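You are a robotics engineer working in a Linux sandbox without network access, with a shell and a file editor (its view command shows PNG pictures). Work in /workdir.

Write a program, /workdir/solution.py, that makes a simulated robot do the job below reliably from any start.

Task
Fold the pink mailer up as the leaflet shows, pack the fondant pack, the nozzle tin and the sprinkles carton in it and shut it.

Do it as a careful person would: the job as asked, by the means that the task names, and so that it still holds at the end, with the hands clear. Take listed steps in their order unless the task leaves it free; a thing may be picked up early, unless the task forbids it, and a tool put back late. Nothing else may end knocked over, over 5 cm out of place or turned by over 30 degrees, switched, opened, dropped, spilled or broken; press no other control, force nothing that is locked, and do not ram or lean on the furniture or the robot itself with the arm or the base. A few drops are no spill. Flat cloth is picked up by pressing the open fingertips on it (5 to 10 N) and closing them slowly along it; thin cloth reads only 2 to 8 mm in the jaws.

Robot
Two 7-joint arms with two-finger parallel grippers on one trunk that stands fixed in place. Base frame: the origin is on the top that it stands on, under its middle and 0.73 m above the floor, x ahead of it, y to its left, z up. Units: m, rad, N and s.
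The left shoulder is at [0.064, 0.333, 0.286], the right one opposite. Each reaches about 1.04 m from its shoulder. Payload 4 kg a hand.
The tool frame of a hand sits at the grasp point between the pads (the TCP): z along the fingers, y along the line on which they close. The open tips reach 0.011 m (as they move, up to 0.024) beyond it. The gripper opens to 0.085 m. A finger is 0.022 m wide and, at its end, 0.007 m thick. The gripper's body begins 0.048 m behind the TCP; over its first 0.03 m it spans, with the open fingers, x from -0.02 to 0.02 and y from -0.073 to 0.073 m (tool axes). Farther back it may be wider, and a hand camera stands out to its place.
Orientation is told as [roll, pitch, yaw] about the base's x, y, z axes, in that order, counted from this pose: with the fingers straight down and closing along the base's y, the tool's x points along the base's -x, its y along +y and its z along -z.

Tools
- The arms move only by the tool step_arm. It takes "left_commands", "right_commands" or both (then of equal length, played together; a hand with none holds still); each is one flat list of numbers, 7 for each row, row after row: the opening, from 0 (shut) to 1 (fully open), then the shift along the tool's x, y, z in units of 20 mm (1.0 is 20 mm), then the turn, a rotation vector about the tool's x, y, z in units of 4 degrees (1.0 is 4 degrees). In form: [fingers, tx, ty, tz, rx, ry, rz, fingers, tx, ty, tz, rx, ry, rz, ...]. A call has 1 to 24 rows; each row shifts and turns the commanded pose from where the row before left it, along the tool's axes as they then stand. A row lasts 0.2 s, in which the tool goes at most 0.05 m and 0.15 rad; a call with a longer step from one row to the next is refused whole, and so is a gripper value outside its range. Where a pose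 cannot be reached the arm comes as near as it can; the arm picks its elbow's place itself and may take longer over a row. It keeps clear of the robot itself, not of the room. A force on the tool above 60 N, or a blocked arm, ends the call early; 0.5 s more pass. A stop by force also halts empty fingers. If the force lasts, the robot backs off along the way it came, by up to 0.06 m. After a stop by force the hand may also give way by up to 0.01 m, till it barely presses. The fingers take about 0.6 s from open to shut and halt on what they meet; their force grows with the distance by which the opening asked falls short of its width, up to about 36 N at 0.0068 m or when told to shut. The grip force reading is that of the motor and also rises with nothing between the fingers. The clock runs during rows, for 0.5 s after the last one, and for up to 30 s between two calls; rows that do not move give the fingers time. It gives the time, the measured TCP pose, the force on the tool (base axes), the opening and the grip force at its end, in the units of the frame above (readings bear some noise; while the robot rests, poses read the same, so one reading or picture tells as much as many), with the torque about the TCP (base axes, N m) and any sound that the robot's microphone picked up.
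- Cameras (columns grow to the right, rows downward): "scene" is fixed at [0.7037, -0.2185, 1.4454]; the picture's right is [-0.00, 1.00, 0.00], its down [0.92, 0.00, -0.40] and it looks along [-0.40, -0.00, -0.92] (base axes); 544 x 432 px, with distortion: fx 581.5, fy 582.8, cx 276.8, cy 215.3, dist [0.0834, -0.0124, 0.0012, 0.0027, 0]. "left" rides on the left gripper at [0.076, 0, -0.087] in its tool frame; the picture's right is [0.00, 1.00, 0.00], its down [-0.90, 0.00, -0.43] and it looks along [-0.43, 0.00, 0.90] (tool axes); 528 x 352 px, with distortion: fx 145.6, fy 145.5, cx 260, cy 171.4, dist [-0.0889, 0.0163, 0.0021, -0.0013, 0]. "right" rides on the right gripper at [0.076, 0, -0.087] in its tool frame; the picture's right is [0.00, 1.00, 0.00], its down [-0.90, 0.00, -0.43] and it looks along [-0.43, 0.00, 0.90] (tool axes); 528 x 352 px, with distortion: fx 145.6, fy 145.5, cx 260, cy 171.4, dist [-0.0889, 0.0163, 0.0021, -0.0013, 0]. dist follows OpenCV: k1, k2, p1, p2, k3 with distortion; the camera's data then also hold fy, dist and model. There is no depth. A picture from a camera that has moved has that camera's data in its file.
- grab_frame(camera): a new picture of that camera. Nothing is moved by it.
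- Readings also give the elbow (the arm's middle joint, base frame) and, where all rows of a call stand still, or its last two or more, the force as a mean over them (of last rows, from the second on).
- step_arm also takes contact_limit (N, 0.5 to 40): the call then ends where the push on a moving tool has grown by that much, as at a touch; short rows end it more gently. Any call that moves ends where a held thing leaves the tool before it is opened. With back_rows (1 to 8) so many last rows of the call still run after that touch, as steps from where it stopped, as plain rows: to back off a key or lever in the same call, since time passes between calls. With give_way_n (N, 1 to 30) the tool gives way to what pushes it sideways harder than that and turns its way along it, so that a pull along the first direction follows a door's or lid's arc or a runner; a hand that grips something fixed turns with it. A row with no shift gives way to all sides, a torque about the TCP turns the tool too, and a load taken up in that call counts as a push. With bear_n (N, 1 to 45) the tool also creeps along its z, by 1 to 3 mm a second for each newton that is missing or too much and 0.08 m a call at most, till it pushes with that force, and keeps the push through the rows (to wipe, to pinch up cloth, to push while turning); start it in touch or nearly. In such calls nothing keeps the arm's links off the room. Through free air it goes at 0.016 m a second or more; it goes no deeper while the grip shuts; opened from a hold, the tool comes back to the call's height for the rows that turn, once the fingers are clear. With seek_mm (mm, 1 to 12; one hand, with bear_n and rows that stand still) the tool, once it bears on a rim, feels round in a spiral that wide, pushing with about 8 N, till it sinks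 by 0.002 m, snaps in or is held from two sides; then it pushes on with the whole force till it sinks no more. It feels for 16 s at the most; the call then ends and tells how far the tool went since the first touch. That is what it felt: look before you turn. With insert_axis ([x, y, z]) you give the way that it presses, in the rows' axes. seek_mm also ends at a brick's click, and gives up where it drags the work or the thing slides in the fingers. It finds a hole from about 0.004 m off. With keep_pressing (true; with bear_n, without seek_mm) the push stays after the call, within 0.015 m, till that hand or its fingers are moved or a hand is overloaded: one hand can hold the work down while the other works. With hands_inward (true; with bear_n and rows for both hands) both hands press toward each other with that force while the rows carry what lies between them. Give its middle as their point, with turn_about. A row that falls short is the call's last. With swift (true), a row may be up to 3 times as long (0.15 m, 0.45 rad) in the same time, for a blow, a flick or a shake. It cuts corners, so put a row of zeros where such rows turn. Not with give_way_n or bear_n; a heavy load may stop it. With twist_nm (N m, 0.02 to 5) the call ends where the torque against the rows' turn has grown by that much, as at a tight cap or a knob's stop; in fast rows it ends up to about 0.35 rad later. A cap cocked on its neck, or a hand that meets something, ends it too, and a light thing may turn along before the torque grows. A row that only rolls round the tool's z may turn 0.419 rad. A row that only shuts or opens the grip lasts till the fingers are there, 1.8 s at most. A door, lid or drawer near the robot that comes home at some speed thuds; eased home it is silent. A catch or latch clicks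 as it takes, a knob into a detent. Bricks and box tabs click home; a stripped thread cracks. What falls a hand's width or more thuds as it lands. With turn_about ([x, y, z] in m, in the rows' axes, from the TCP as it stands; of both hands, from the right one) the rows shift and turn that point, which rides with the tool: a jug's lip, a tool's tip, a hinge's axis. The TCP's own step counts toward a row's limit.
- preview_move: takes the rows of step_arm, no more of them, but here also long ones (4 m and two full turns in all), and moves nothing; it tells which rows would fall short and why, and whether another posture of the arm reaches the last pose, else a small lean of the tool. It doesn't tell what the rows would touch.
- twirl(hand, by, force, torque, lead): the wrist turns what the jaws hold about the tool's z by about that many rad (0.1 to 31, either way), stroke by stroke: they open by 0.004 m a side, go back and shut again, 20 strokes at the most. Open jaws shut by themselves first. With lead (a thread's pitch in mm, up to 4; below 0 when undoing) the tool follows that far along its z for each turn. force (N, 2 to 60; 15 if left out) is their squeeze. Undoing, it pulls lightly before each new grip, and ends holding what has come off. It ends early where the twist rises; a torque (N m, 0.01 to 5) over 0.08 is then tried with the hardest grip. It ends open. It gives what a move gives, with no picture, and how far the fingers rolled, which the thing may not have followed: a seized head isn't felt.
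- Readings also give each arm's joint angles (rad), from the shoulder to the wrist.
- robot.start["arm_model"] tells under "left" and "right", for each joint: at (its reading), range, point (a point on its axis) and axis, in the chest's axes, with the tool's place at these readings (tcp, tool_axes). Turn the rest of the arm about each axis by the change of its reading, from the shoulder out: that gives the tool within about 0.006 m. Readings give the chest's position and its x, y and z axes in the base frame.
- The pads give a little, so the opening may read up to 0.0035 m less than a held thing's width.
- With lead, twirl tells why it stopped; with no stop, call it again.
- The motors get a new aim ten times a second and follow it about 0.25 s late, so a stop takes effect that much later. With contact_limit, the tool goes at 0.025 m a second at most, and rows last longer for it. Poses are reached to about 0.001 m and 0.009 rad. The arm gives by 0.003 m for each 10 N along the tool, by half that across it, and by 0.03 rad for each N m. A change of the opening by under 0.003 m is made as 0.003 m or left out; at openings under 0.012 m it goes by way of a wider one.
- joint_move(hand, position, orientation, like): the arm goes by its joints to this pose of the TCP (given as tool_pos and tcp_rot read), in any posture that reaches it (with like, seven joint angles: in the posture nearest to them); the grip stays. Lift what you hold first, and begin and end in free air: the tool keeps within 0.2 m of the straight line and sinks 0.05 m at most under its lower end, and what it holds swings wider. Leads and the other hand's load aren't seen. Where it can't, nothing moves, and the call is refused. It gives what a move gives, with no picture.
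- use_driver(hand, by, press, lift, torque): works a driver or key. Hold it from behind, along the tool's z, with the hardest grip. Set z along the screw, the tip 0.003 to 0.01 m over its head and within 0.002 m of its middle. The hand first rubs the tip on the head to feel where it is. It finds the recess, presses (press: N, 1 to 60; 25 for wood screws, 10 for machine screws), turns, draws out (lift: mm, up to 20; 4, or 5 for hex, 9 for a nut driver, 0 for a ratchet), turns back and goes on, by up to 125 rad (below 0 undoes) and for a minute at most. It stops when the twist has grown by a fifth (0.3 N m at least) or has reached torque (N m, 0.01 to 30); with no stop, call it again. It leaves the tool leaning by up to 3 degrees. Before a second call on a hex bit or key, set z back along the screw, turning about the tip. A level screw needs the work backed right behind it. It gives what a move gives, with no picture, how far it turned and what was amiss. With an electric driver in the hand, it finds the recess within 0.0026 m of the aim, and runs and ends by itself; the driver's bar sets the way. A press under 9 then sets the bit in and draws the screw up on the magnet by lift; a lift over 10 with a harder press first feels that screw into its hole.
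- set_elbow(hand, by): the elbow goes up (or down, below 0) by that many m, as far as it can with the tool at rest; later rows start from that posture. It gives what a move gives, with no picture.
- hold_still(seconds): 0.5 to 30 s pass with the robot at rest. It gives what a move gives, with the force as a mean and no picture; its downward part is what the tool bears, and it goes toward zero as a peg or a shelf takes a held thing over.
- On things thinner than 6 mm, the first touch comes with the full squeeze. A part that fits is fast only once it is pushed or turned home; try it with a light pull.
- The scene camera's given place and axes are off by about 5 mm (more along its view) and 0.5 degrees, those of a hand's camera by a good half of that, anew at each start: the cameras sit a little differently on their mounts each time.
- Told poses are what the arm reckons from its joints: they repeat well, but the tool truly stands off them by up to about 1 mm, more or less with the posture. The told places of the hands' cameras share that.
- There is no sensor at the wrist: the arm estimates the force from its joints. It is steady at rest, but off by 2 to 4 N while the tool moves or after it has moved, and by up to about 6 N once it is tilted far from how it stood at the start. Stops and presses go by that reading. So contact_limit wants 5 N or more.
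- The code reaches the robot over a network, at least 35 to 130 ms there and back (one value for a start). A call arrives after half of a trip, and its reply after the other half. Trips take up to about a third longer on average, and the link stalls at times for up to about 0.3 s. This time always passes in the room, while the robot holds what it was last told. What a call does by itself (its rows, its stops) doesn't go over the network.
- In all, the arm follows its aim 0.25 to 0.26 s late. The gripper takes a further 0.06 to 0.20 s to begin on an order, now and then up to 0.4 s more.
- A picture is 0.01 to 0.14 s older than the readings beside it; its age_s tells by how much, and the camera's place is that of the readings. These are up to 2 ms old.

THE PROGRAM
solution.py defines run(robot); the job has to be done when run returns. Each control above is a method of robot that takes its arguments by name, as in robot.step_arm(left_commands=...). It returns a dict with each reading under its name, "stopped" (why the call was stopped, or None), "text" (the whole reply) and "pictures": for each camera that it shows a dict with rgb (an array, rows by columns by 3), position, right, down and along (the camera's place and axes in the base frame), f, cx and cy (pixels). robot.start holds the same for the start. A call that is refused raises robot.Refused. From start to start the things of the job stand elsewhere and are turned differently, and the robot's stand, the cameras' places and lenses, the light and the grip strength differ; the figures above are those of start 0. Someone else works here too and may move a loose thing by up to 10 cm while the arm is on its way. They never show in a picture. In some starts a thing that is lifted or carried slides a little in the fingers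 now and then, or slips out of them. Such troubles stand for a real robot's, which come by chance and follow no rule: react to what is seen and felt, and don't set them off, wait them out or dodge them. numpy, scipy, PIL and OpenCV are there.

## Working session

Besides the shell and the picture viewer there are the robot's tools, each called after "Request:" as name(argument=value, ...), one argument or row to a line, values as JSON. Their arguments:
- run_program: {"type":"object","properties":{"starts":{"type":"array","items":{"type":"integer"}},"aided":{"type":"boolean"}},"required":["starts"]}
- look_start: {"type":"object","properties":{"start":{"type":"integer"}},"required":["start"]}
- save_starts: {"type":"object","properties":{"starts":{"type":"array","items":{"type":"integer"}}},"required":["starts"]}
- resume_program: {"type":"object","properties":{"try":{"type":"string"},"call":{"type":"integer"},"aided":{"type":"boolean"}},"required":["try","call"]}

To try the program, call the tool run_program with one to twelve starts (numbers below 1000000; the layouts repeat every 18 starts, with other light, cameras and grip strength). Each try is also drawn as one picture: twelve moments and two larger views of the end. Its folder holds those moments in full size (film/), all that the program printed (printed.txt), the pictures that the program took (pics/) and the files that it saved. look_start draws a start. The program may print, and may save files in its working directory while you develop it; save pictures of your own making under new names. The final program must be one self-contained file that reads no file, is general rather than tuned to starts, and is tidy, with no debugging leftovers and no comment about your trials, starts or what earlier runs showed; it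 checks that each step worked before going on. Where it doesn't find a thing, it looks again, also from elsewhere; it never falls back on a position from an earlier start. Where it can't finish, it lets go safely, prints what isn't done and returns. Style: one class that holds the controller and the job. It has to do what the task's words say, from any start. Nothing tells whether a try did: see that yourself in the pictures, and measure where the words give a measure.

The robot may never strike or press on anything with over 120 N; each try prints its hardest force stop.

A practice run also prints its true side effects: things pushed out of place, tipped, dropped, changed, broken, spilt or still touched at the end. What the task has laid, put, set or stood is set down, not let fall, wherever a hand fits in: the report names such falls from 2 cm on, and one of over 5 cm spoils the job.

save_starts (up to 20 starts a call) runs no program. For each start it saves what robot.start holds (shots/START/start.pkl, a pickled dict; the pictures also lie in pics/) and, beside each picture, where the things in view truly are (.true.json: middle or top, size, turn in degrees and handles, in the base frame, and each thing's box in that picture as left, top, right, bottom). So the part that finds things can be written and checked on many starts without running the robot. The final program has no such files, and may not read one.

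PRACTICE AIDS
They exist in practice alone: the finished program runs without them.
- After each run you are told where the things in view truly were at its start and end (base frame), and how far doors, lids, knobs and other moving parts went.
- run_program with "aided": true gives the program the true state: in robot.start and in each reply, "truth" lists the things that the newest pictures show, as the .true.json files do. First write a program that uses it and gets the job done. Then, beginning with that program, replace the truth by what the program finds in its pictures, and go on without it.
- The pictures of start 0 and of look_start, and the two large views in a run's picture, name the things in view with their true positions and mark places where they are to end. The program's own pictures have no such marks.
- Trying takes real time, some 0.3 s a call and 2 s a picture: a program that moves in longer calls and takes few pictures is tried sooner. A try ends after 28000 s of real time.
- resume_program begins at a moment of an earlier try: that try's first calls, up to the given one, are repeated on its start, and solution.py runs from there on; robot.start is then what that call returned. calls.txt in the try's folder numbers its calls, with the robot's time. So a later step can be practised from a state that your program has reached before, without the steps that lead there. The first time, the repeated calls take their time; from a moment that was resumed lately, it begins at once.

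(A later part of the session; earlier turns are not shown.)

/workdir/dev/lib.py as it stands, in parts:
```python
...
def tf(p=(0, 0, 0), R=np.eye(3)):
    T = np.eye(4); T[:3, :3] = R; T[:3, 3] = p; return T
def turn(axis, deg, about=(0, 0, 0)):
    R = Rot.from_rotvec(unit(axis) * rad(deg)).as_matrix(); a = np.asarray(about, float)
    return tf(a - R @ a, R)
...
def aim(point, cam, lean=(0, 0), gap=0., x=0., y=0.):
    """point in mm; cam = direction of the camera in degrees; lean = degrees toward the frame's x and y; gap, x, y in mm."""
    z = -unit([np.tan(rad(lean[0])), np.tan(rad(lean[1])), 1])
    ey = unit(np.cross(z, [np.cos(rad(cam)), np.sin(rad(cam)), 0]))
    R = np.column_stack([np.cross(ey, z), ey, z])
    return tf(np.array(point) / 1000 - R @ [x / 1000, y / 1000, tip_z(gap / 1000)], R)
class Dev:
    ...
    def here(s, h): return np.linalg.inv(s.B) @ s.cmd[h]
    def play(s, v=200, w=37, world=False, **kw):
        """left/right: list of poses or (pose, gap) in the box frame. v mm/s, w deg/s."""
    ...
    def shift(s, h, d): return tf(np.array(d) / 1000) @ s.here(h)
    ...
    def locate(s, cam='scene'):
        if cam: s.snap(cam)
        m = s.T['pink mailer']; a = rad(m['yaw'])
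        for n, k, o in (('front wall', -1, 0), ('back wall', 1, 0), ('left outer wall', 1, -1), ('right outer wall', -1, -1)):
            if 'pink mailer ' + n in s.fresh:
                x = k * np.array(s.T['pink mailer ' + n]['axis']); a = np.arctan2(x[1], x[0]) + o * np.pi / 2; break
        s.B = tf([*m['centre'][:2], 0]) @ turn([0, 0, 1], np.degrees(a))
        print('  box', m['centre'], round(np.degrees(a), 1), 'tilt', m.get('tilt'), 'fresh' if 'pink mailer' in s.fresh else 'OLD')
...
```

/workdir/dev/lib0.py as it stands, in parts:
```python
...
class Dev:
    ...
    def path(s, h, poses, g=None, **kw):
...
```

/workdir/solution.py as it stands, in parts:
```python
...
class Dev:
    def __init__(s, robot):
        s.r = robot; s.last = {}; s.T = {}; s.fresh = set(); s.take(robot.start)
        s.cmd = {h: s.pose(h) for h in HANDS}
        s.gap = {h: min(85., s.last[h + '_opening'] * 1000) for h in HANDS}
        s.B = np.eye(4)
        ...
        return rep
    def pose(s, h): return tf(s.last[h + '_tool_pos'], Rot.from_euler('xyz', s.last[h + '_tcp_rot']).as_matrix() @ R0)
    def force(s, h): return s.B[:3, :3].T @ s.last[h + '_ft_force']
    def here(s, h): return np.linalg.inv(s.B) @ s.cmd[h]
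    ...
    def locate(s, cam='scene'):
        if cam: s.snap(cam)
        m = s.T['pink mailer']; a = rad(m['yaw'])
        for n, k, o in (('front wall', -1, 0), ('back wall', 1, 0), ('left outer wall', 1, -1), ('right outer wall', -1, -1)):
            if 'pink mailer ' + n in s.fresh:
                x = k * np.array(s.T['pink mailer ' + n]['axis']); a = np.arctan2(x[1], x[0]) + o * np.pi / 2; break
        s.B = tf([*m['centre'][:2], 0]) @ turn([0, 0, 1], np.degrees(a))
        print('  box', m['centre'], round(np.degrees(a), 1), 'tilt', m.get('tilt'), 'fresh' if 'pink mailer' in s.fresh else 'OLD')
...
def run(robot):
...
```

View /workdir/v/m.png

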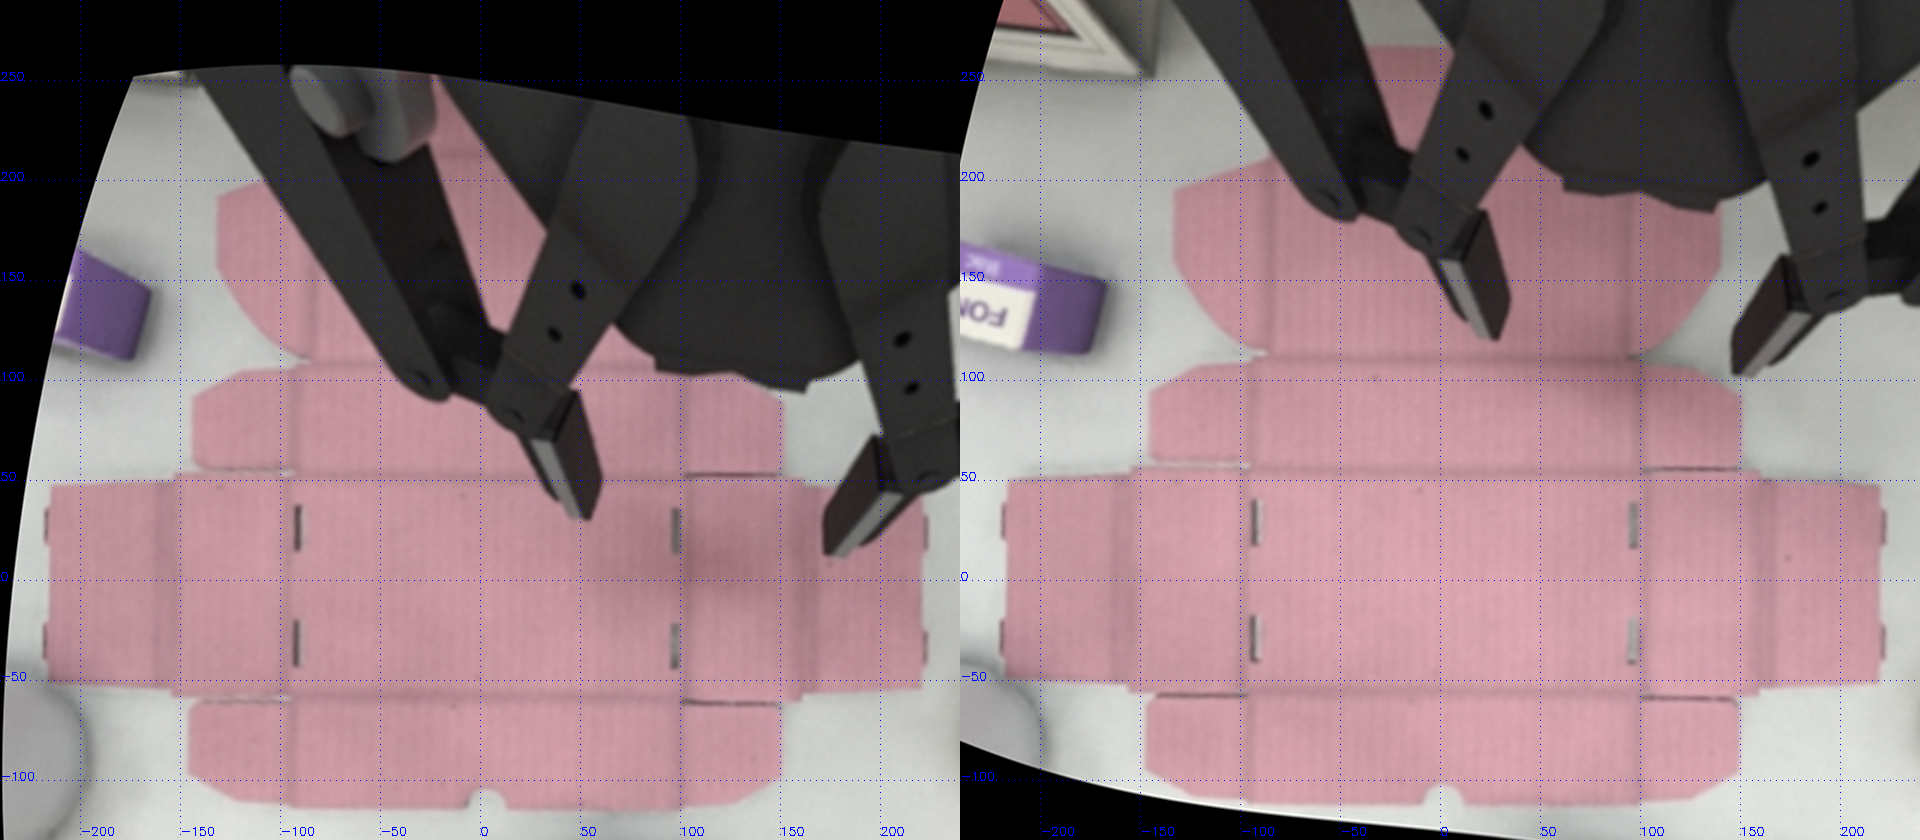

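```bash
cd /workdir; grep -h "F\[" runs/004_start8/printed.txt | cut -c1-190 | head -14; cat > dev/rep.py <<'EOF'
"""Offline replica with the robot's API (truth only)."""
import numpy as np, mujoco, cv2, pickle
from scipy.spatial.transform import Rotation as Rot
R0 = np.diag([-1., 1., -1.])
def prism(pts, o):
    return ' '.join(f'{(x-o[0])/1000} {(y-o[1])/1000} {z}' for x, y in pts for z in (-.0015, .0015))
def rect(u0, u1, v0, v1): return [(u0, v0), (u1, v0), (u1, v1), (u0, v1)]
PARTS = [('front wall', None, (0, -56.5), (-1, 0, 0), 200, rect(-100, 100, -114, -57.5)), ('back wall', None, (0, 56.5), (1, 0, 0), 200, rect(-100, 100, 57.5, 114.3)),
         ('lid', 'back wall', (0, 114.3), (1, 0, 0), 184, rect(-92, 92, 114.3, 224)), ('tuck flap', 'lid', (0, 224), (1, 0, 0), 180, [(-90, 224), (90, 224), (90, 255), (75, 275), (-75, 275), (-90, 255)])]
for s, n in ((1, 'right'), (-1, 'left')):
    m = lambda P, k=1: [(s * u, k * v) for u, v in P]
    ear = [(100, 59.5), (150, 60), (150, 96), (126, 110), (100, 113)]
    PARTS += [(n + ' front ear', 'front wall', (s * 100, -86), (0, -s, 0), 54, m(ear, -1)), (n + ' back ear', 'back wall', (s * 100, 86), (0, -s, 0), 54, m(ear)),
              (n + ' outer wall', None, (s * 103, 0), (0, -s, 0), 113, m(rect(103, 161.3, -57, 57))), (n + ' wall top', n + ' outer wall', (s * 161.3, 0), (0, -s, 0), 108, m(rect(161.3, 168.2, -54, 54))),
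              (n + ' inner wall', n + ' wall top', (s * 168.2, 0), (0, -s, 0), 108, m([(168.2, -54), (223, -51), (223, 51), (168.2, 54)])),
              (n + ' lid wing', 'lid', (s * 92, 168), (0, -s, 0), 103, m([(92, 116), (105, 119), (118, 130), (131, 146), (139, 165), (139, 199), (92, 218)]))]
ITEMS = {'fondant pack': (.075, .042, .024, '.5 .3 .7 1'), 'nozzle tin': (.07, .04, .022, '.2 .7 .7 1'), 'sprinkles carton': (.072, .038, .025, '.9 .8 .1 1')}
def build(mu, muf, kind):
    assets = ''
    def body(parent, po):
        nonlocal assets; x = ''
        for n, p, o, ax, L, pts in PARTS:
            if p != parent: continue
            P = np.array(pts)
            if len(pts) == 4 and len(set(P[:, 1])) == 2:
                c = (P.mean(0) - o) / 1000; h = np.ptp(P, axis=0) / 2000; g = f'type="box" pos="{c[0]} {c[1]} 0" size="{h[0]} {h[1]} .0015"'
            else: assets += f'<mesh name="{n}" vertex="{prism(pts, o)}"/>'; g = f'type="mesh" mesh="{n}"'
            x += f'<body name="{n}" pos="{(o[0]-po[0])/1000} {(o[1]-po[1])/1000} 0"><joint name="{n}" axis="{ax[0]} {ax[1]} 0" stiffness="{1.27*L/1000}" damping="{.02*L/1000}" armature="{1e-4*L/1000}"/><geom class="card" name="{n}" {g}/>{body(n, o)}</body>'
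        return x
    card = body(None, (0, 0)); hands = act = eq = ex = ''
    for h in ('left', 'right'):
        k = 2 if h == 'left' else 4; G = f'contype="{k}" conaffinity="{7-k}" friction="{muf}" rgba=".3 .3 .3 1" density="300"'
        f = ''
        for s in (1, -1):
            f += f'''<body pos="0 {s*.0132} -.0775" gravcomp="1"><joint name="{h}a{s}" axis="{s} 0 0" damping=".5" armature=".005"/><geom name="{h} link{s}" type="box" pos="0 {s*.0185} .022" size=".0195 .004 .028" euler="{-s*.699} 0 0" {G}/>
              <body pos="0 {s*.037} .044" gravcomp="1"><joint name="{h}b{s}" axis="{s} 0 0" armature=".002"/><geom name="{h} pad{s}" type="box" pos="0 {s*(.0462-.0502)} .02575" size=".011 .0036 .01875" {G} solref=".004 1"/>
              <geom name="{h} follower{s}" type="box" pos="0 {s*.007} -.001" size=".0135 .015 .007" euler="{-s*.3} 0 0" {G}/>
              <body pos="0 {s*.018} -.0065" gravcomp="1"><joint name="{h}c{s}" axis="{s} 0 0" armature=".001"/><geom name="{h} coupler{s}" type="box" pos="0 {-s*.003} -.0236" size=".011 .0055 .029" euler="{-s*.128} 0 0" {G}/></body></body></body>'''
            eq += f'<joint joint1="{h}b{s}" joint2="{h}a{s}" polycoef="0 -1 0 0 0" solref=".002 1" solimp=".99 .999 .001"/><joint joint1="{h}c{s}" joint2="{h}a{s}" polycoef="0 1.02 0 0 0" solref=".004 1"/>'
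        eq += f'<joint joint1="{h}a-1" joint2="{h}a1" solref=".002 1" solimp=".99 .999 .001"/>'
        J = ''.join(f'<joint name="{h}{i}" type="{"slide" if i<3 else "hinge"}" axis="{" ".join("1" if j==i%3 else "0" for j in range(3))}" damping="{(2000,2000,3300,33,33,33)[i]*.1}" armature="{1 if i<3 else .02}"/>' for i in range(6))
        act += ''.join(f'<position joint="{h}{i}" kp="{(2000,2000,3300,33,33,33)[i]}"/>' for i in range(6)) + f'<position joint="{h}a1" kp="33" forcerange="-4 4"/>'
        hands += f'''<body name="{h}" gravcomp="1">{J}<body name="{h}tool" euler="0 3.14159265 0" gravcomp="1">
          <geom name="{h} palm" type="box" pos="0 0 -.074" size=".0195 .036 .026" {G}/><geom name="{h} body" type="cylinder" pos="0 0 -.16" size=".039 .06" {G}/>
          <geom name="{h} wrist" type="capsule" pos="0 0 -.27" size=".05 .045" {G}/><geom name="{h} box" type="box" pos="-.042 0 -.102" size=".012 .02 .018" {G}/>
          <geom name="{h} camera" type="box" pos=".08 0 -.099" size=".016 .017 .014" euler="0 -.44 0" {G}/><geom name="{h} stalk" type="box" pos=".05 0 -.112" size=".02 .006 .008" {G}/>
          <geom name="{h} module" type="box" pos=".06 0 -.157" size=".025 .046 .018" {G}/>{f}</body></body>'''
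    items = ''.join(f'<body name="{n}" pos="{i*.1} -.6 .02"><freejoint name="{n}"/><geom name="{n}" type="box" size="{a/2} {b/2} {c/2}" mass=".06" rgba="{col}" friction="{mu}" conaffinity="7"/></body>' for i, (n, (a, b, c, col)) in enumerate(ITEMS.items()))
    x0, x1 = (-.35, .36) if kind == 'A' else (-.06, .655)
    room = '<geom name="sill" type="box" pos=".57 0 .383" size=".103 1 .028" conaffinity="6" contype="0" rgba=".9 .9 .9 0"/>' if kind == 'B' else ''
    return f'''<mujoco><compiler angle="radian"/><option timestep=".001" integrator="implicitfast" cone="elliptic" impratio="10"/>
    <default><geom solref=".004 1" solimp=".95 .99 .001"/><default class="card"><geom density="170" friction="{mu}" rgba=".9 .55 .65 1" conaffinity="7"/></default></default><asset>{assets}</asset>
    <worldbody><geom name="table" type="box" pos="{(x0+x1)/2} 0 -.015" size="{(x1-x0)/2} .8 .015" friction="{mu}" rgba=".8 .8 .8 1" conaffinity="7"/>{room}
    <geom name="lbase" type="cylinder" pos=".06 .33 .17" size=".05 .17" contype="0" conaffinity="6" rgba="1 1 1 1"/><geom name="rbase" type="cylinder" pos=".06 -.33 .17" size=".05 .17" contype="0" conaffinity="6" rgba="1 1 1 1"/>
    <geom name="foot" type="cylinder" pos=".02 0 .04" size=".047 .035" contype="0" conaffinity="6"/><geom name="bracket" type="box" pos=".03 0 .1" size=".06 .025 .02" contype="0" conaffinity="6"/><geom name="post" type="cylinder" pos=".02 0 .3" size=".025 .2" contype="0" conaffinity="6"/>
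    <body name="floor"><freejoint name="floor"/><geom class="card" name="floor" type="box" size=".103 .0565 .0015"/>{card}</body>{items}{hands}</worldbody><equality>{eq}</equality><actuator>{act}</actuator></mujoco>'''
def link(gap): return .699 - np.arcsin((gap / 2 - .0056) / .0575)
class Replica:
    class Refused(Exception): pass
    def __init__(s, pose=(.3, 0, 90), mu=.6, muf=.6, kind='A', items=None, err=(0, 0, 0), k=1.):
        s.m = m = mujoco.MjModel.from_xml_string(build(mu, muf, kind)); s.d = d = mujoco.MjData(m); s.kind = kind; s.err = np.array(err, float)
        q = lambda a: Rot.from_euler('z', a, degrees=True).as_quat()[[3, 0, 1, 2]]
        d.joint('floor').qpos[:] = [pose[0], pose[1], .0015, *q(pose[2])]
        for n, p in (items or {}).items(): d.joint(n).qpos[:] = [p[0], p[1], ITEMS[n][2] / 2, *q(p[2])]
        s.J = np.array([m.joint(p[0]).id for p in PARTS]); s.Q = m.jnt_qposadr[s.J]; s.names = [p[0] for p in PARTS]; m.jnt_stiffness[s.J] *= k
        s.cmd = {}; s.gap = {}; s.latched = set(); s.seen = {}; s.frames = []; s.views = [(-60, 25, .55), (180, 10, .55)]; s.top = {}; s.warn = set()
        for h, y in (('left', .3), ('right', -.3)):
            s.cmd[h] = (np.array([.4, y, .27]), Rot.from_euler('z', np.pi).as_matrix() @ R0); s.gap[h] = .085
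        s.eul = {h: np.array([0, 0, np.pi * (1 if h == 'left' else -1)]) for h in s.cmd}; s.snapto('left'); s.snapto('right'); s.sim(.3); s.start = s.reply(truth=True)
    def save(s): return pickle.dumps(dict(q=s.d.qpos.copy(), v=s.d.qvel.copy(), c=s.d.ctrl.copy(), t=s.d.time, sp=s.m.qpos_spring.copy(), k=s.m.jnt_stiffness.copy(), o={k: getattr(s, k) for k in ('cmd', 'gap', 'latched', 'eul')}))
    def load(s, b):
        b = pickle.loads(b); s.d.qpos[:] = b['q']; s.d.qvel[:] = b['v']; s.d.ctrl[:] = b['c']; s.d.time = b['t']; s.m.qpos_spring[:] = b['sp']; s.m.jnt_stiffness[:] = b['k']; s.__dict__.update(b['o'])
        mujoco.mj_forward(s.m, s.d); s.start = s.reply(truth=True)
    def preset(s, **angles):
        for n, a in angles.items():
            i = s.Q[s.names.index(n)]; s.d.qpos[i] = s.m.qpos_spring[i] = np.radians(a)
    def target(s, h, p, R):
        e = Rot.from_matrix(R @ R0).as_euler('XYZ'); e[2] += np.round((s.eul[h][2] - e[2]) / 2 / np.pi) * 2 * np.pi; s.eul[h] = e
        return np.r_[p, e]
    def snapto(s, h):
        t = s.target(h, *s.cmd[h]); o = 0 if h == 'left' else 7; s.d.ctrl[o:o + 6] = t
        for i in range(6): s.d.joint(f'{h}{i}').qpos[0] = t[i]
    def sim(s, T, goal=None):
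        m, d = s.m, s.d; n = round(T / .02); c0 = d.ctrl.copy(); goal = c0 if goal is None else goal; gg = np.array([link(s.gap['left']), link(s.gap['right'])])
        for i in range(n):
            g = d.ctrl[[6, 13]]; d.ctrl[:] = c0 + (goal - c0) * (i + 1) / n; d.ctrl[[6, 13]] = g + np.clip(gg + .06 * (np.array([s.gap['left'], s.gap['right']]) == 0) - g, -.027, .027)
            mujoco.mj_step(m, d, 20)
            a = d.qpos[s.Q]; sp = m.qpos_spring[s.Q]; t = .627 * (a - .122); m.qpos_spring[s.Q] = sp + np.maximum(0, t - sp) * .02 / 1.2
            for nme, x in zip(s.names, a): s.top[nme] = max(s.top.get(nme, -9), x)
            for sd, k in (('left', -1), ('right', 1)):
                if sd not in s.latched:
                    b = d.body(sd + ' inner wall'); f = d.body('floor'); tip = f.xmat.reshape(3, 3).T @ (b.xpos + b.xmat.reshape(3, 3) @ [k * .0565, 0, 0] - f.xpos)
                    if abs(k * tip[0] - .0961) < .002 and tip[2] < .004:
                        s.latched.add(sd); s.sound.append('click')
                        for p in (' outer wall', ' wall top', ' inner wall'): j = s.J[s.names.index(sd + p)]; m.jnt_stiffness[j] = 5; m.qpos_spring[m.jnt_qposadr[j]] = np.pi / 2
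            if i % 2 == 1:
                f6 = np.zeros(6)
                for j in range(d.ncon):
                    g1, g2 = d.contact.geom[j]; k = (m.geom_contype[g1] | m.geom_contype[g2])
                    if k & 6:
                        mujoco.mj_contactForce(m, d, j, f6); key = tuple(sorted((m.geom(g1).name, m.geom(g2).name))); s.seen[key] = max(s.seen.get(key, 0), f6[0])
    sound = []
    def pose(s, h): b = s.d.body(h + 'tool'); return b.xpos.copy(), b.xmat.reshape(3, 3).copy()
    def force(s, h): o = 0 if h == 'left' else 7; return -s.d.actuator_force[o:o + 3] + 0
    def truth(s):
        d = s.d; f = d.body('floor'); R = f.xmat.reshape(3, 3); E = Rot.from_euler('z', s.err[2], degrees=True).as_matrix(); o = np.r_[s.err[:2] / 1000, 0]
        T = [dict(name='pink mailer', centre=list(np.round(f.xpos + o, 4).tolist()), yaw=round(float(np.degrees(np.arctan2(R[1, 0], R[0, 0])) + s.err[2]), 1), tilt=round(float(np.degrees(np.arccos(min(1, R[2, 2])))), 1))]
        T += [dict(name='pink mailer ' + n, now=round(float(np.degrees(d.qpos[q])), 1), axis=list(E @ d.joint(n).xaxis)) for n, q in zip(s.names, s.Q)]
        for n in ITEMS: b = d.body(n); T.append(dict(name=n, centre=np.round(b.xpos, 4).tolist(), yaw=float(np.degrees(np.arctan2(b.xmat[3], b.xmat[0]))), tilt=float(np.degrees(np.arccos(min(1, b.xmat[8]))))))
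        return T
    def reply(s, truth=False, stopped=None):
        r = dict(time=s.d.time, stopped=stopped, text='time' + ''.join('\n' + x for x in s.sound), pictures={}); s.sound = []
        for h in s.cmd:
            p, R = s.pose(h); r[h + '_tool_pos'] = list(p); r[h + '_tcp_rot'] = list(Rot.from_matrix(R @ R0).as_euler('xyz')); r[h + '_ft_force'] = list(s.force(h))
            r[h + '_opening'] = max(0., 2 * (.0056 + .0575 * np.sin(.699 - s.d.joint(h + 'a1').qpos[0])))
        if truth: r['truth'] = s.truth()
        return r
    def check(s, h):
        p, R = s.cmd[h]; k = 1 if h == 'left' else -1; w = p - .309 * R[:, 2]; v = w - [.06, k * .33, .286]; D = np.linalg.norm(v)
        if D < .252: s.warn.add(f'{h} wrist near shoulder {D:.2f} at {p.round(2)}'[:30])
        if w[0] > .4: s.warn.add(f'{h} wrist x {w[0]:.2f}')
    def step_arm(s, left_commands=None, right_commands=None, contact_limit=None, **kw):
        C = {h: np.array(c).reshape(-1, 7) for h, c in (('left', left_commands), ('right', right_commands)) if c is not None}
        f0 = {h: s.force(h) for h in C}
        for i in range(len(next(iter(C.values())))):
            goal = s.d.ctrl.copy(); T = .2
            for h, c in C.items():
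                p, R = s.cmd[h]; r = c[i]
                if np.linalg.norm(r[1:4]) > 2.5001 or np.linalg.norm(r[4:]) * np.radians(4) > (.4191 if abs(r[4]) + abs(r[5]) < 1e-6 else .1501): raise s.Refused('row too long')
                if not r[1:].any() and abs(r[0] * .085 - s.gap[h]) > .001: T = .8
                s.cmd[h] = (p + R @ r[1:4] * .02, R @ Rot.from_rotvec(r[4:] * np.radians(4)).as_matrix()); s.gap[h] = r[0] * .085
                o = 0 if h == 'left' else 7; goal[o:o + 6] = s.target(h, *s.cmd[h]); s.check(h)
            s.sim(T, goal)
            if s.every and s.d.time - s.lastshot > s.every: s.shot()
        s.sim(.5)
        for h in s.cmd:
            if np.linalg.norm(s.force(h)) > 60: s.warn.add(h + ' over 60 N')
        return s.reply()
    every = 0; lastshot = -9
    def hold_still(s, seconds): s.sim(seconds); return s.reply()
    def joint_move(s, hand, position, orientation, like=None):
        s.cmd[hand] = (np.array(position), Rot.from_euler('xyz', orientation).as_matrix() @ R0); s.snapto(hand); s.check(hand); s.sim(.5); return s.reply()
    def grab_frame(s, camera):
        print('      contacts:', ', '.join(f'{a}/{b} {f:.0f}' for (a, b), f in s.seen.items() if f > .2 and not ('pad' in a + b and ('table' in a + b or 'floor' in a + b))).replace('left', 'L').replace('right', 'R'), sorted(s.warn) or '')
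        s.seen = {}; s.warn = set()
        if not s.every: s.shot()
        return dict(truth=s.truth(), pictures={camera: None}, stopped=None, text='')
    def shot(s):
        s.lastshot = s.d.time
        if s.views: s.frames.append((s.d.time, s.d.qpos.copy()))
    def render(s, az, el, size, at=(0, .02, .07), W=300, H=240):
        m, d = s.m, s.d; f = d.body('floor'); yaw = np.arctan2(f.xmat[3], f.xmat[0]); c = f.xpos * [1, 1, 0] + Rot.from_euler('z', yaw).apply(at)
        a, e = np.radians(az) + yaw, np.radians(el); back = np.array([np.cos(a) * np.cos(e), np.sin(a) * np.cos(e), np.sin(e)]); rt = np.array([-np.sin(a), np.cos(a), 0]); up = np.cross(back, rt)
        X, Y = np.meshgrid((np.arange(W) - W / 2) / W * size, (H / 2 - np.arange(H)) / W * size); V = (X[..., None] * rt + Y[..., None] * up - 2 * back).reshape(-1, 3)
        ids = np.zeros(W * H, np.int32); dist = np.zeros(W * H); N = np.zeros(W * H * 3); al = m.geom_rgba[:, 3].copy()
        for n in ('lbase', 'rbase', 'post', 'foot', 'bracket'): m.geom(n).rgba[3] = 0
        mujoco.mj_multiRay(m, d, c + 2 * back, V.ravel(), None, 1, -1, ids, dist, N, W * H, 10); m.geom_rgba[:, 3] = al
        sh = .55 + .45 * np.abs(N.reshape(-1, 3) @ (back * .5 + up * .7 + rt * .5)); im = (m.geom_rgba[ids, 2::-1] * sh[:, None] * 255); im[ids < 0] = 255
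        im = im.reshape(H, W, 3); I = ids.reshape(H, W); im[1:][I[1:] != I[:-1]] *= .5; im[:, 1:][I[:, 1:] != I[:, :-1]] *= .5
        return np.ascontiguousarray(im.clip(0, 255).astype(np.uint8))
    def film(s, fn='/workdir/v/r.png', cols=6, most=12, **kw):
        T = []; F = s.frames[-most:] if not s.every else [s.frames[i] for i in np.unique(np.linspace(0, len(s.frames) - 1, most).astype(int))]
        q = s.d.qpos.copy()
        for t, qq in F:
            s.d.qpos[:] = qq; mujoco.mj_forward(s.m, s.d); T.append(np.vstack([s.render(*v, **kw) for v in s.views])); cv2.putText(T[-1], f'{t:.1f}', (3, 14), 0, .5, (0, 0, 255))
        s.d.qpos[:] = q
        while len(T) % cols and len(T) > cols: T.append(T[0] * 0)
        cv2.imwrite(fn, np.vstack([np.hstack(T[i:i + cols]) for i in range(0, len(T), cols)]))
EOF
cat > /tmp/t.py <<'EOF'
import sys,time; sys.path[:0]=['/workdir/dev','/workdir']
from rep import *
import solution
t=time.time(); r=Replica((.166,-.06,80.8)); solution.run(r); print(time.time()-t); r.film(); print(time.time()-t)
EOF
python3 /tmp/t.py
```

```text
above t 3.8 l [0.1801, -0.03, 0.0401] F[1.9, 0.1, 0.8] o0.0 r [0.3496, -0.3496, 0.2004] F[-0.4, -1.2, 0.8] o0.0
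touch t 5.5 l [0.1803, -0.0302, 0.0269] F[0.3, -0.9, 1.6] o0.0 r [0.3496, -0.3496, 0.2005] F[-0.5, -1.2, 0.7] o0.0
bear t 6.8 l [0.1803, -0.0302, 0.0267] F[-0.2, 0.5, 8.1] o0.0 r [0.3496, -0.3496, 0.2005] F[-0.5, -1.2, 0.7] o0.0
drag t 9.5 l [0.2799, -0.0306, 0.0267] F[-1.5, -1.2, 2.1] o0.0 r [0.3496, -0.3496, 0.2005] F[-0.5, -1.3, 0.6] o0.0
drag t 12.3 l [0.183, -0.0306, 0.0266] F[3.5, -0.7, 9.2] o0.0 r [0.3496, -0.3496, 0.2005] F[-0.5, -1.4, 0.6] o0.0
drag t 13.8 l [0.2196, -0.0303, 0.0267] F[-2.6, -0.7, 9.3] o0.0 r [0.3496, -0.3496, 0.2005] F[-0.6, -1.4, 0.7] o0.0
up 80 t 14.9 l [0.2203, -0.0295, 0.1031] F[1.0, -2.0, -0.2] o0.0 r [0.3496, -0.3496, 0.2004] F[-0.4, -1.3, 0.6] o0.0
hold t 22.1 l [0.3311, 0.0319, 0.101] F[-0.1, -1.1, 1.2] o0.0 r [0.1563, -0.1259, 0.0334] F[-1.7, -2.1, 0.8] o0.0
table t 25.1 l [0.33, -0.0146, 0.0241] F[-0.4, -1.4, 1.7] o0.0 r [0.1563, -0.1258, 0.0323] F[-1.0, -1.5, 1.1] o0.0
rest t 26.2 l [0.33, -0.0133, 0.0253] F[0.6, -0.9, 0.8] o0.0 r [0.1565, -0.1253, 0.0267] F[-0.5, -2.7, 9.1] o0.0
edge t 28.4 l [0.319, -0.01, 0.025] F[4.4, 0.1, 0.6] o0.0 r [0.1559, -0.1245, 0.0266] F[-2.7, -3.7, 14.6] o0.0
arc 20 t 30.4 l [0.313, -0.0115, 0.0448] F[0.1, -1.4, -0.2] o0.0 r [0.1558, -0.1243, 0.0266] F[-2.4, -2.4, 11.0] o0.0
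arc 45 t 32.4 l [0.2995, -0.0087, 0.0654] F[0.2, -1.9, 0.3] o0.0 r [0.1558, -0.1242, 0.0266] F[-2.4, -2.4, 10.9] o0.0
      contacts:  
  box [0.166, -0.06, 0.0015] 80.8 tilt 0.0 fresh
hold t6 l err[ 0.6 -1.4  8.5] F[ 1. -3. 28.] o0.0 r err[0.  0.1 1.9] F[0. 0. 6.] o0.0
push t7 l err[ 0.6 -1.4  8.4] F[ 1. -3. 28.] o0.0 r err[-0.  -3.5  1.9] F[-0. -7.  6.] o0.0
44 t9 l err[ 0.6 -1.3  8.4] F[ 1. -3. 28.] o0.0 r err[-0.1 -4.4  1.2] F[-0. -9.  4.] o0.0
      contacts: bracket/L coupler-1 88, L wrist/post 4, front wall/R pad1 3, front wall/R pad-1 2 
  >> 44 [0.1656, -0.0599, 0.0014] 80.7 0.0 bw=0.2 fw=40.4 lbe=0.1 lfe=-0.2 liw=-0.2 llw=-0.1 low=0.2 lwt=-0.1 lid=-0.2 rbe=0.1 rfe=-0.2 riw=-0.1 rlw=-0.1 row=0.1 rwt=-0 tf=-0
95 t11 l err[ 0.6 -1.3  8.4] F[ 1. -3. 28.] o0.0 r err[-0.3 -2.8  0.8] F[-1. -6.  3.] o0.0
      contacts: L wrist/post 2, front wall/R pad1 5, front wall/R pad-1 5, L coupler1/R coupler1 3 
  >> 95 [0.1653, -0.0599, 0.0014] 80.7 0.0 bw=0.3 fw=87.4 lbe=0.1 lfe=-0 liw=-0.2 llw=-0.1 low=0.2 lwt=-0.1 lid=-0.4 rbe=0.1 rfe=-0 riw=-0.1 rlw=-0.1 row=0 rwt=-0 tf=0.1
      contacts: L wrist/post 2, front wall/R pad1 2, front wall/R pad-1 1, L coupler1/R coupler1 2 
  >> rest [0.1651, -0.0599, 0.0014] 80.7 0.0 bw=0.2 fw=49.2 lbe=0.1 lfe=-0.2 liw=-0 llw=-0 low=0.1 lwt=-0 lid=-0.3 rbe=0.1 rfe=-0.2 riw=-0 rlw=-0.1 row=0 rwt=-0 tf=0.1
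pinch t22 l err[ 0. -0.  0.] F[-0.  0. -0.] o0.0 r err[0.  0.2 0.3] F[0. 0. 1.] o2.5
      contacts: L wrist/post 20, front wall/R pad1 7, front wall/R pad-1 6 ['right wrist x 0.41', 'right wrist x 0.45', 'right wrist x 0.46', 'right wrist x 0.48']
  >> pinched [0.1654, -0.0599, 0.0015] 80.7 0.0 bw=-0 fw=49.9 lbe=0.1 lfe=-0.2 liw=-0 llw=0 low=0 lwt=-0 lid=-0 rbe=-0 rfe=-0.2 riw=-0 rlw=-0 row=0 rwt=-0 tf=0
90 t24 l err[ 0. -0.  0.] F[-0.  0. -0.] o0.0 r err[0.1 0.2 0.4] F[0. 0. 1.] o2.6
      contacts: front wall/R pad1 8, front wall/R pad-1 8 ['right wrist x 0.42']
  >> 90 [0.1654, -0.0599, 0.0015] 80.7 0.0 bw=0 fw=89.5 lbe=0.1 lfe=-0 liw=-0 llw=-0 low=0 lwt=-0 lid=-0 rbe=0.1 rfe=-0 riw=-0 rlw=-0 row=0 rwt=-0 tf=0
up t26 l err[ 0. -0.  0.] F[-0.  0. -0.] o0.0 r err[ 0.   0.1 -0.1] F[ 0.  0. -0.] o2.5
      contacts: front wall/R pad1 8, front wall/R pad-1 8 
      contacts:  
  >> up [0.1683, -0.0606, 0.0248] 80.8 16.7 bw=9.8 fw=61.1 lbe=-0.2 lfe=-0 liw=-0.3 llw=-0 low=-1.5 lwt=-0.4 lid=6.9 rbe=-0.2 rfe=-0 riw=-0.3 rlw=-0 row=-1.5 rwt=-0.4 tf=0.1
down t27 l err[ 0. -0.  0.] F[-0.  0. -0.] o0.0 r err[-0.  -0.6  0.5] F[-0. -1.  2.] o2.5
      contacts: front wall/R pad1 7, front wall/R pad-1 7 
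  >> down [0.1663, -0.0602, 0.0016] 80.8 0.1 bw=0.2 fw=89.6 lbe=0.1 lfe=-0 liw=-0.1 llw=-0.1 low=0.1 lwt=-0 lid=-0.1 rbe=0.1 rfe=-0 riw=-0.1 rlw=-0.1 row=0 rwt=-0 tf=-0
6.628747940063477
7.494638204574585
```

View /workdir/v/r.png

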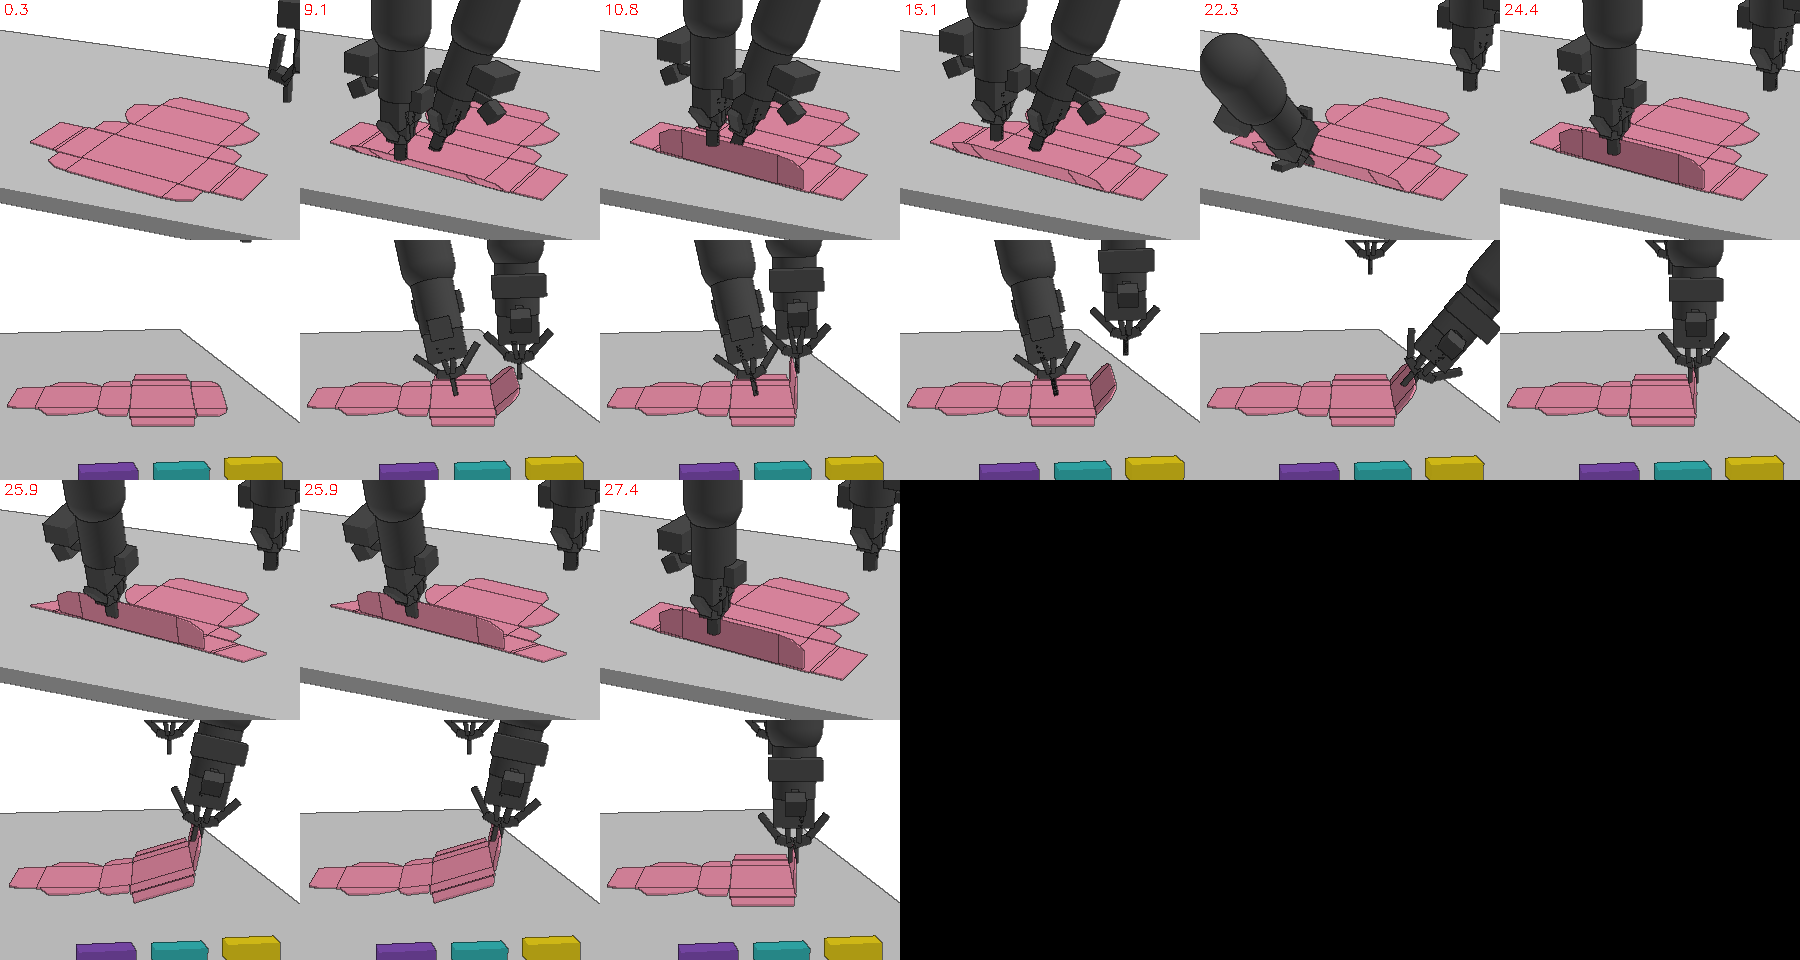

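```bash
cd /workdir
cat > dev/t.py <<'EOF'
import sys,time; sys.path[:0]=['/workdir/dev','/workdir']
from rep import *
import solution
kw=eval('dict('+(sys.argv[1] if len(sys.argv)>1 else '')+')'); f=kw.pop('film',{}); views=kw.pop('views',None); every=kw.pop('every',0)
r=Replica(**kw); r.every=every
if views: r.views=views
solution.run(r); r.film(**f)
EOF
cat > dev/e13.py <<'EOF'
def run(robot):
    d = Dev(robot); d.locate('right')
    d.play(right=aim((-200, -150, 250), 180))
    for gap, N, dx, dy, a, v in [(85, 12, 0, -60, 0, 100), (85, 25, 0, -60, 0, 100), (85, 12, 0, 0, 40, 100), (85, 25, 0, 0, -40, 100), (85, 25, -40, 0, 30, 200), (85, 6, 40, 0, -30, 200), (85, 25, 0, -20, 0, 10)]:
        P = lambda z: aim((0, 0, z), -90, gap=gap)
        d.play(left=[P(60), P(10)]); d.play(left=P(3 - N * .3), v=40); f0 = d.force('left')
        B = d.B
        d.play(left=tf((dx / 1000, dy / 1000, 0)) @ turn([0, 0, 1], a) @ d.here('left'), v=v); f = d.force('left')
        d.play(left=d.shift('left', (0, 0, 60))); d.locate('left')
        D = np.linalg.inv(B) @ d.B
        print('>>>', gap, N, (dx, dy, a), v, 'F', f0.round(), f.round(), 'moved', (D[:2, 3] * 1000).round(), np.degrees(np.arctan2(D[1, 0], D[0, 0])).round(1))
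EOF
cat dev/lib.py dev/e13.py > solution.py; python3 dev/t.py "pose=(.166,-.06,80.8)" | grep '>>>'
```

```text
>>> 85 12 (0, -60, 0) 100 F [ 0. -0. 13.] [ 0.  7. 12.] moved [-0. -0.] -0.0
>>> 85 25 (0, -60, 0) 100 F [ 0. -0. 25.] [ 0. 14. 23.] moved [ 0. -1.] -0.0
>>> 85 12 (0, 0, 40) 100 F [ 0. -0. 13.] [ 0. -0. 12.] moved [0. 0.] 0.1
>>> 85 25 (0, 0, -40) 100 F [ 0. -0. 25.] [-0. -0. 23.] moved [-0.  0.] -0.1
>>> 85 25 (-40, 0, 30) 200 F [ 0. -0. 25.] [12.  2. 23.] moved [-0. -0.] 0.1
>>> 85 6 (40, 0, -30) 200 F [ 0. -0.  7.] [-3.  1.  7.] moved [0. 0.] -0.0
>>> 85 25 (0, -20, 0) 10 F [ 0. -0. 25.] [-0. 13. 23.] moved [ 0. -1.] -0.0
```

Request:
resume_program(
  try="015_start8",
  call=2,
  aided=true,
)

```text
start 8: the program ran to its end; ended at 65 s after 37 calls; force stops 0; side effects: none; picture: runs/018_start8/film.png
truly, at the start (base frame, m): pink mailer middle [0.166, -0.06, 0.002], turned 81.0 degrees; fondant pack middle [0.187, -0.383, 0.012], turned 0.0 degrees; pink mailer inside top [0.162, -0.059, 0.003], turned 81.0 degrees; nozzle tin middle [0.157, 0.322, 0.011], turned 93.0 degrees; sprinkles carton middle [0.091, 0.226, 0.013], turned 119.0 degrees; pink mailer right front ear middle [0.269, 0.049, 0.002], turned to -0.0 degrees (shut 90.0, open 0.0); pink mailer left front ear middle [0.228, -0.197, 0.002], turned to -0.0 degrees (shut 90.0, open 0.0); pink mailer right inner wall middle [0.198, 0.134, 0.002], turned to 0.0 degrees (shut 90.0, open 0.0); pink mailer right wall top middle [0.193, 0.103, 0.002], turned to 0.0 degrees (shut 90.0, open 0.0); pink mailer front wall middle [0.25, -0.074, 0.002], turned to 0.0 degrees (shut 90.0, open 0.0); pink mailer right outer wall middle [0.188, 0.071, 0.002], turned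 to -0.0 degrees (shut 90.0, open 0.0); pink mailer left outer wall middle [0.144, -0.191, 0.002], turned to -0.0 degrees (shut 90.0, open 0.0); pink mailer left wall top middle [0.139, -0.222, 0.002], turned to 0.0 degrees (shut 90.0, open 0.0); pink mailer left inner wall middle [0.134, -0.254, 0.002], turned to 0.0 degrees (shut 90.0, open 0.0); pink mailer right back ear middle [0.103, 0.077, 0.002], turned to 0.0 degrees (shut 90.0, open 0.0)
truly, at the end (base frame, m): pink mailer middle [0.241, -0.096, 0.002], turned 84.0 degrees; fondant pack middle [0.187, -0.383, 0.012], turned 0.0 degrees; pink mailer inside top [0.237, -0.095, 0.003], turned 84.0 degrees; nozzle tin middle [0.157, 0.322, 0.011], turned 93.0 degrees; sprinkles carton middle [0.091, 0.226, 0.013], turned 119.0 degrees; pink mailer front wall middle [0.326, -0.104, 0.002], turned to 0.5 degrees (shut 90.0, open 0.0); pink mailer back wall middle [0.156, -0.087, 0.002], turned to 0.0 degrees (shut 90.0, open 0.0); pink mailer right outer wall middle [0.255, 0.036, 0.002], turned to 0.0 degrees (shut 90.0, open 0.0); pink mailer left outer wall middle [0.228, -0.228, 0.002], turned to 0.1 degrees (shut 90.0, open 0.0); pink mailer right front ear middle [0.338, 0.02, 0.002], turned to 0.8 degrees (shut 90.0, open 0.0); pink mailer left front ear middle [0.312, -0.228, 0.002], turned to 0.7 degrees (shut 90.0, open 0.0); pink mailer right back ear middle [0.17, 0.037, 0.002], turned to 0.8 degrees (shut 90.0, open 0.0); pink mailer left back ear middle [0.145, -0.211, 0.002], turned to 0.6 degrees (shut 90.0, open 0.0); pink mailer right wall top middle [0.258, 0.068, 0.002], turned to -0.0 degrees (shut 90.0, open 0.0); pink mailer left wall top middle [0.225, -0.26, 0.002], turned to 0.0 degrees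 (shut 90.0, open 0.0); pink mailer lid middle [0.073, -0.078, 0.002], turned to -0.0 degrees (shut 90.0, open 0.0)
truly, parts that move: pink mailer right front ear turns from 90 (shut) to 0 (open) degrees: -0 at the start, -0 to 0.8 on the way, 0.8 at the end; pink mailer left front ear turns from 90 (shut) to 0 (open) degrees: -0 at the start, -0 to 0.7 on the way, 0.7 at the end; pink mailer right inner wall turns from 90 (shut) to 0 (open) degrees: 0 at the start, -0.1 to 0 on the way, -0.1 at the end; pink mailer right wall top turns from 90 (shut) to 0 (open) degrees: 0 at the start, 0 to 0 on the way, -0 at the end; pink mailer front wall turns from 90 (shut) to 0 (open) degrees: 0 at the start, 0 to 0.5 on the way, 0.5 at the end; pink mailer right outer wall turns from 90 (shut) to 0 (open) degrees: -0 at the start, -0 to 0.4 on the way, 0 at the end; pink mailer left outer wall turns from 90 (shut) to 0 (open) degrees: -0 at the start, -0 to 0.2 on the way, 0.1 at the end; pink mailer left wall top turns from 90 (shut) to 0 (open) degrees: 0 at the start, 0 to 0 on the way, 0 at the end
  box [0.166, -0.06, 0.002] 80.8 tilt 0 fresh
  box [0.2, -0.067, 0.002] 80.8 tilt 0 fresh
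>>> 85 12 (0, -60, 0) 100 F [-1. -1.  7.] [1. 3. 9.] moved [ -1. -35.] -0.0
   ~ ['stopped in row 2 (left hand): the held thing left the tool; the commanded pose is now the measured one']
STOP stopped in row 2 (left hand): the held thing left the tool; the commanded pose is now the measured one
  box [0.242, -0.076, 0.002] 81.4 tilt 0 fresh
>>> 85 25 (0, -60, 0) 100 F [ 2.  2. 15.] [-2.  4. 12.] moved [ -2. -43.] 0.6
  box [0.24, -0.076, 0.002] 81.4 tilt 0 fresh
>>> 85 12 (0, 0, 40) 100 F [-0.  0.  8.] [-1. -2.  5.] moved [-0.  2.] -0.0
   ~ ['stopped in row 2 (left hand): the held thing left the tool; the commanded pose is now the measured one']
STOP stopped in row 2 (left hand): the held thing left the tool; the commanded pose is now the measured one
  box [0.24, -0.076, 0.002] 81.4 tilt 0 fresh
>>> 85 25 (0, 0, -40) 100 F [ 2.  0. 16.] [-3. -1. 10.] moved [ 0. -0.] -0.0
  box [0.226, -0.103, 0.002] 84.9 tilt 0 fresh
>>> 85 25 (-40, 0, 30) 200 F [ 3.  1. 17.] [ 3. -3. 14.] moved [-29.  10.] 3.5
  box [0.226, -0.093, 0.002] 84.2 tilt 0 fresh
>>> 85 6 (40, 0, -30) 200 F [-1. -0.  4.] [-3. -2.  4.] moved [10.  1.] -0.6
   ~ ['stopped in row 2 (left hand): the held thing left the tool; the commanded pose is now the measured one']
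STOP stopped in row 2 (left hand): the held thing left the tool; the commanded pose is now the measured one
  box [0.241, -0.096, 0.002] 84.2 tilt 0 fresh
>>> 85 25 (0, -20, 0) 10 F [ 2.  1. 15.] [-2.  5. 10.] moved [ -1. -15.] 0.0
```

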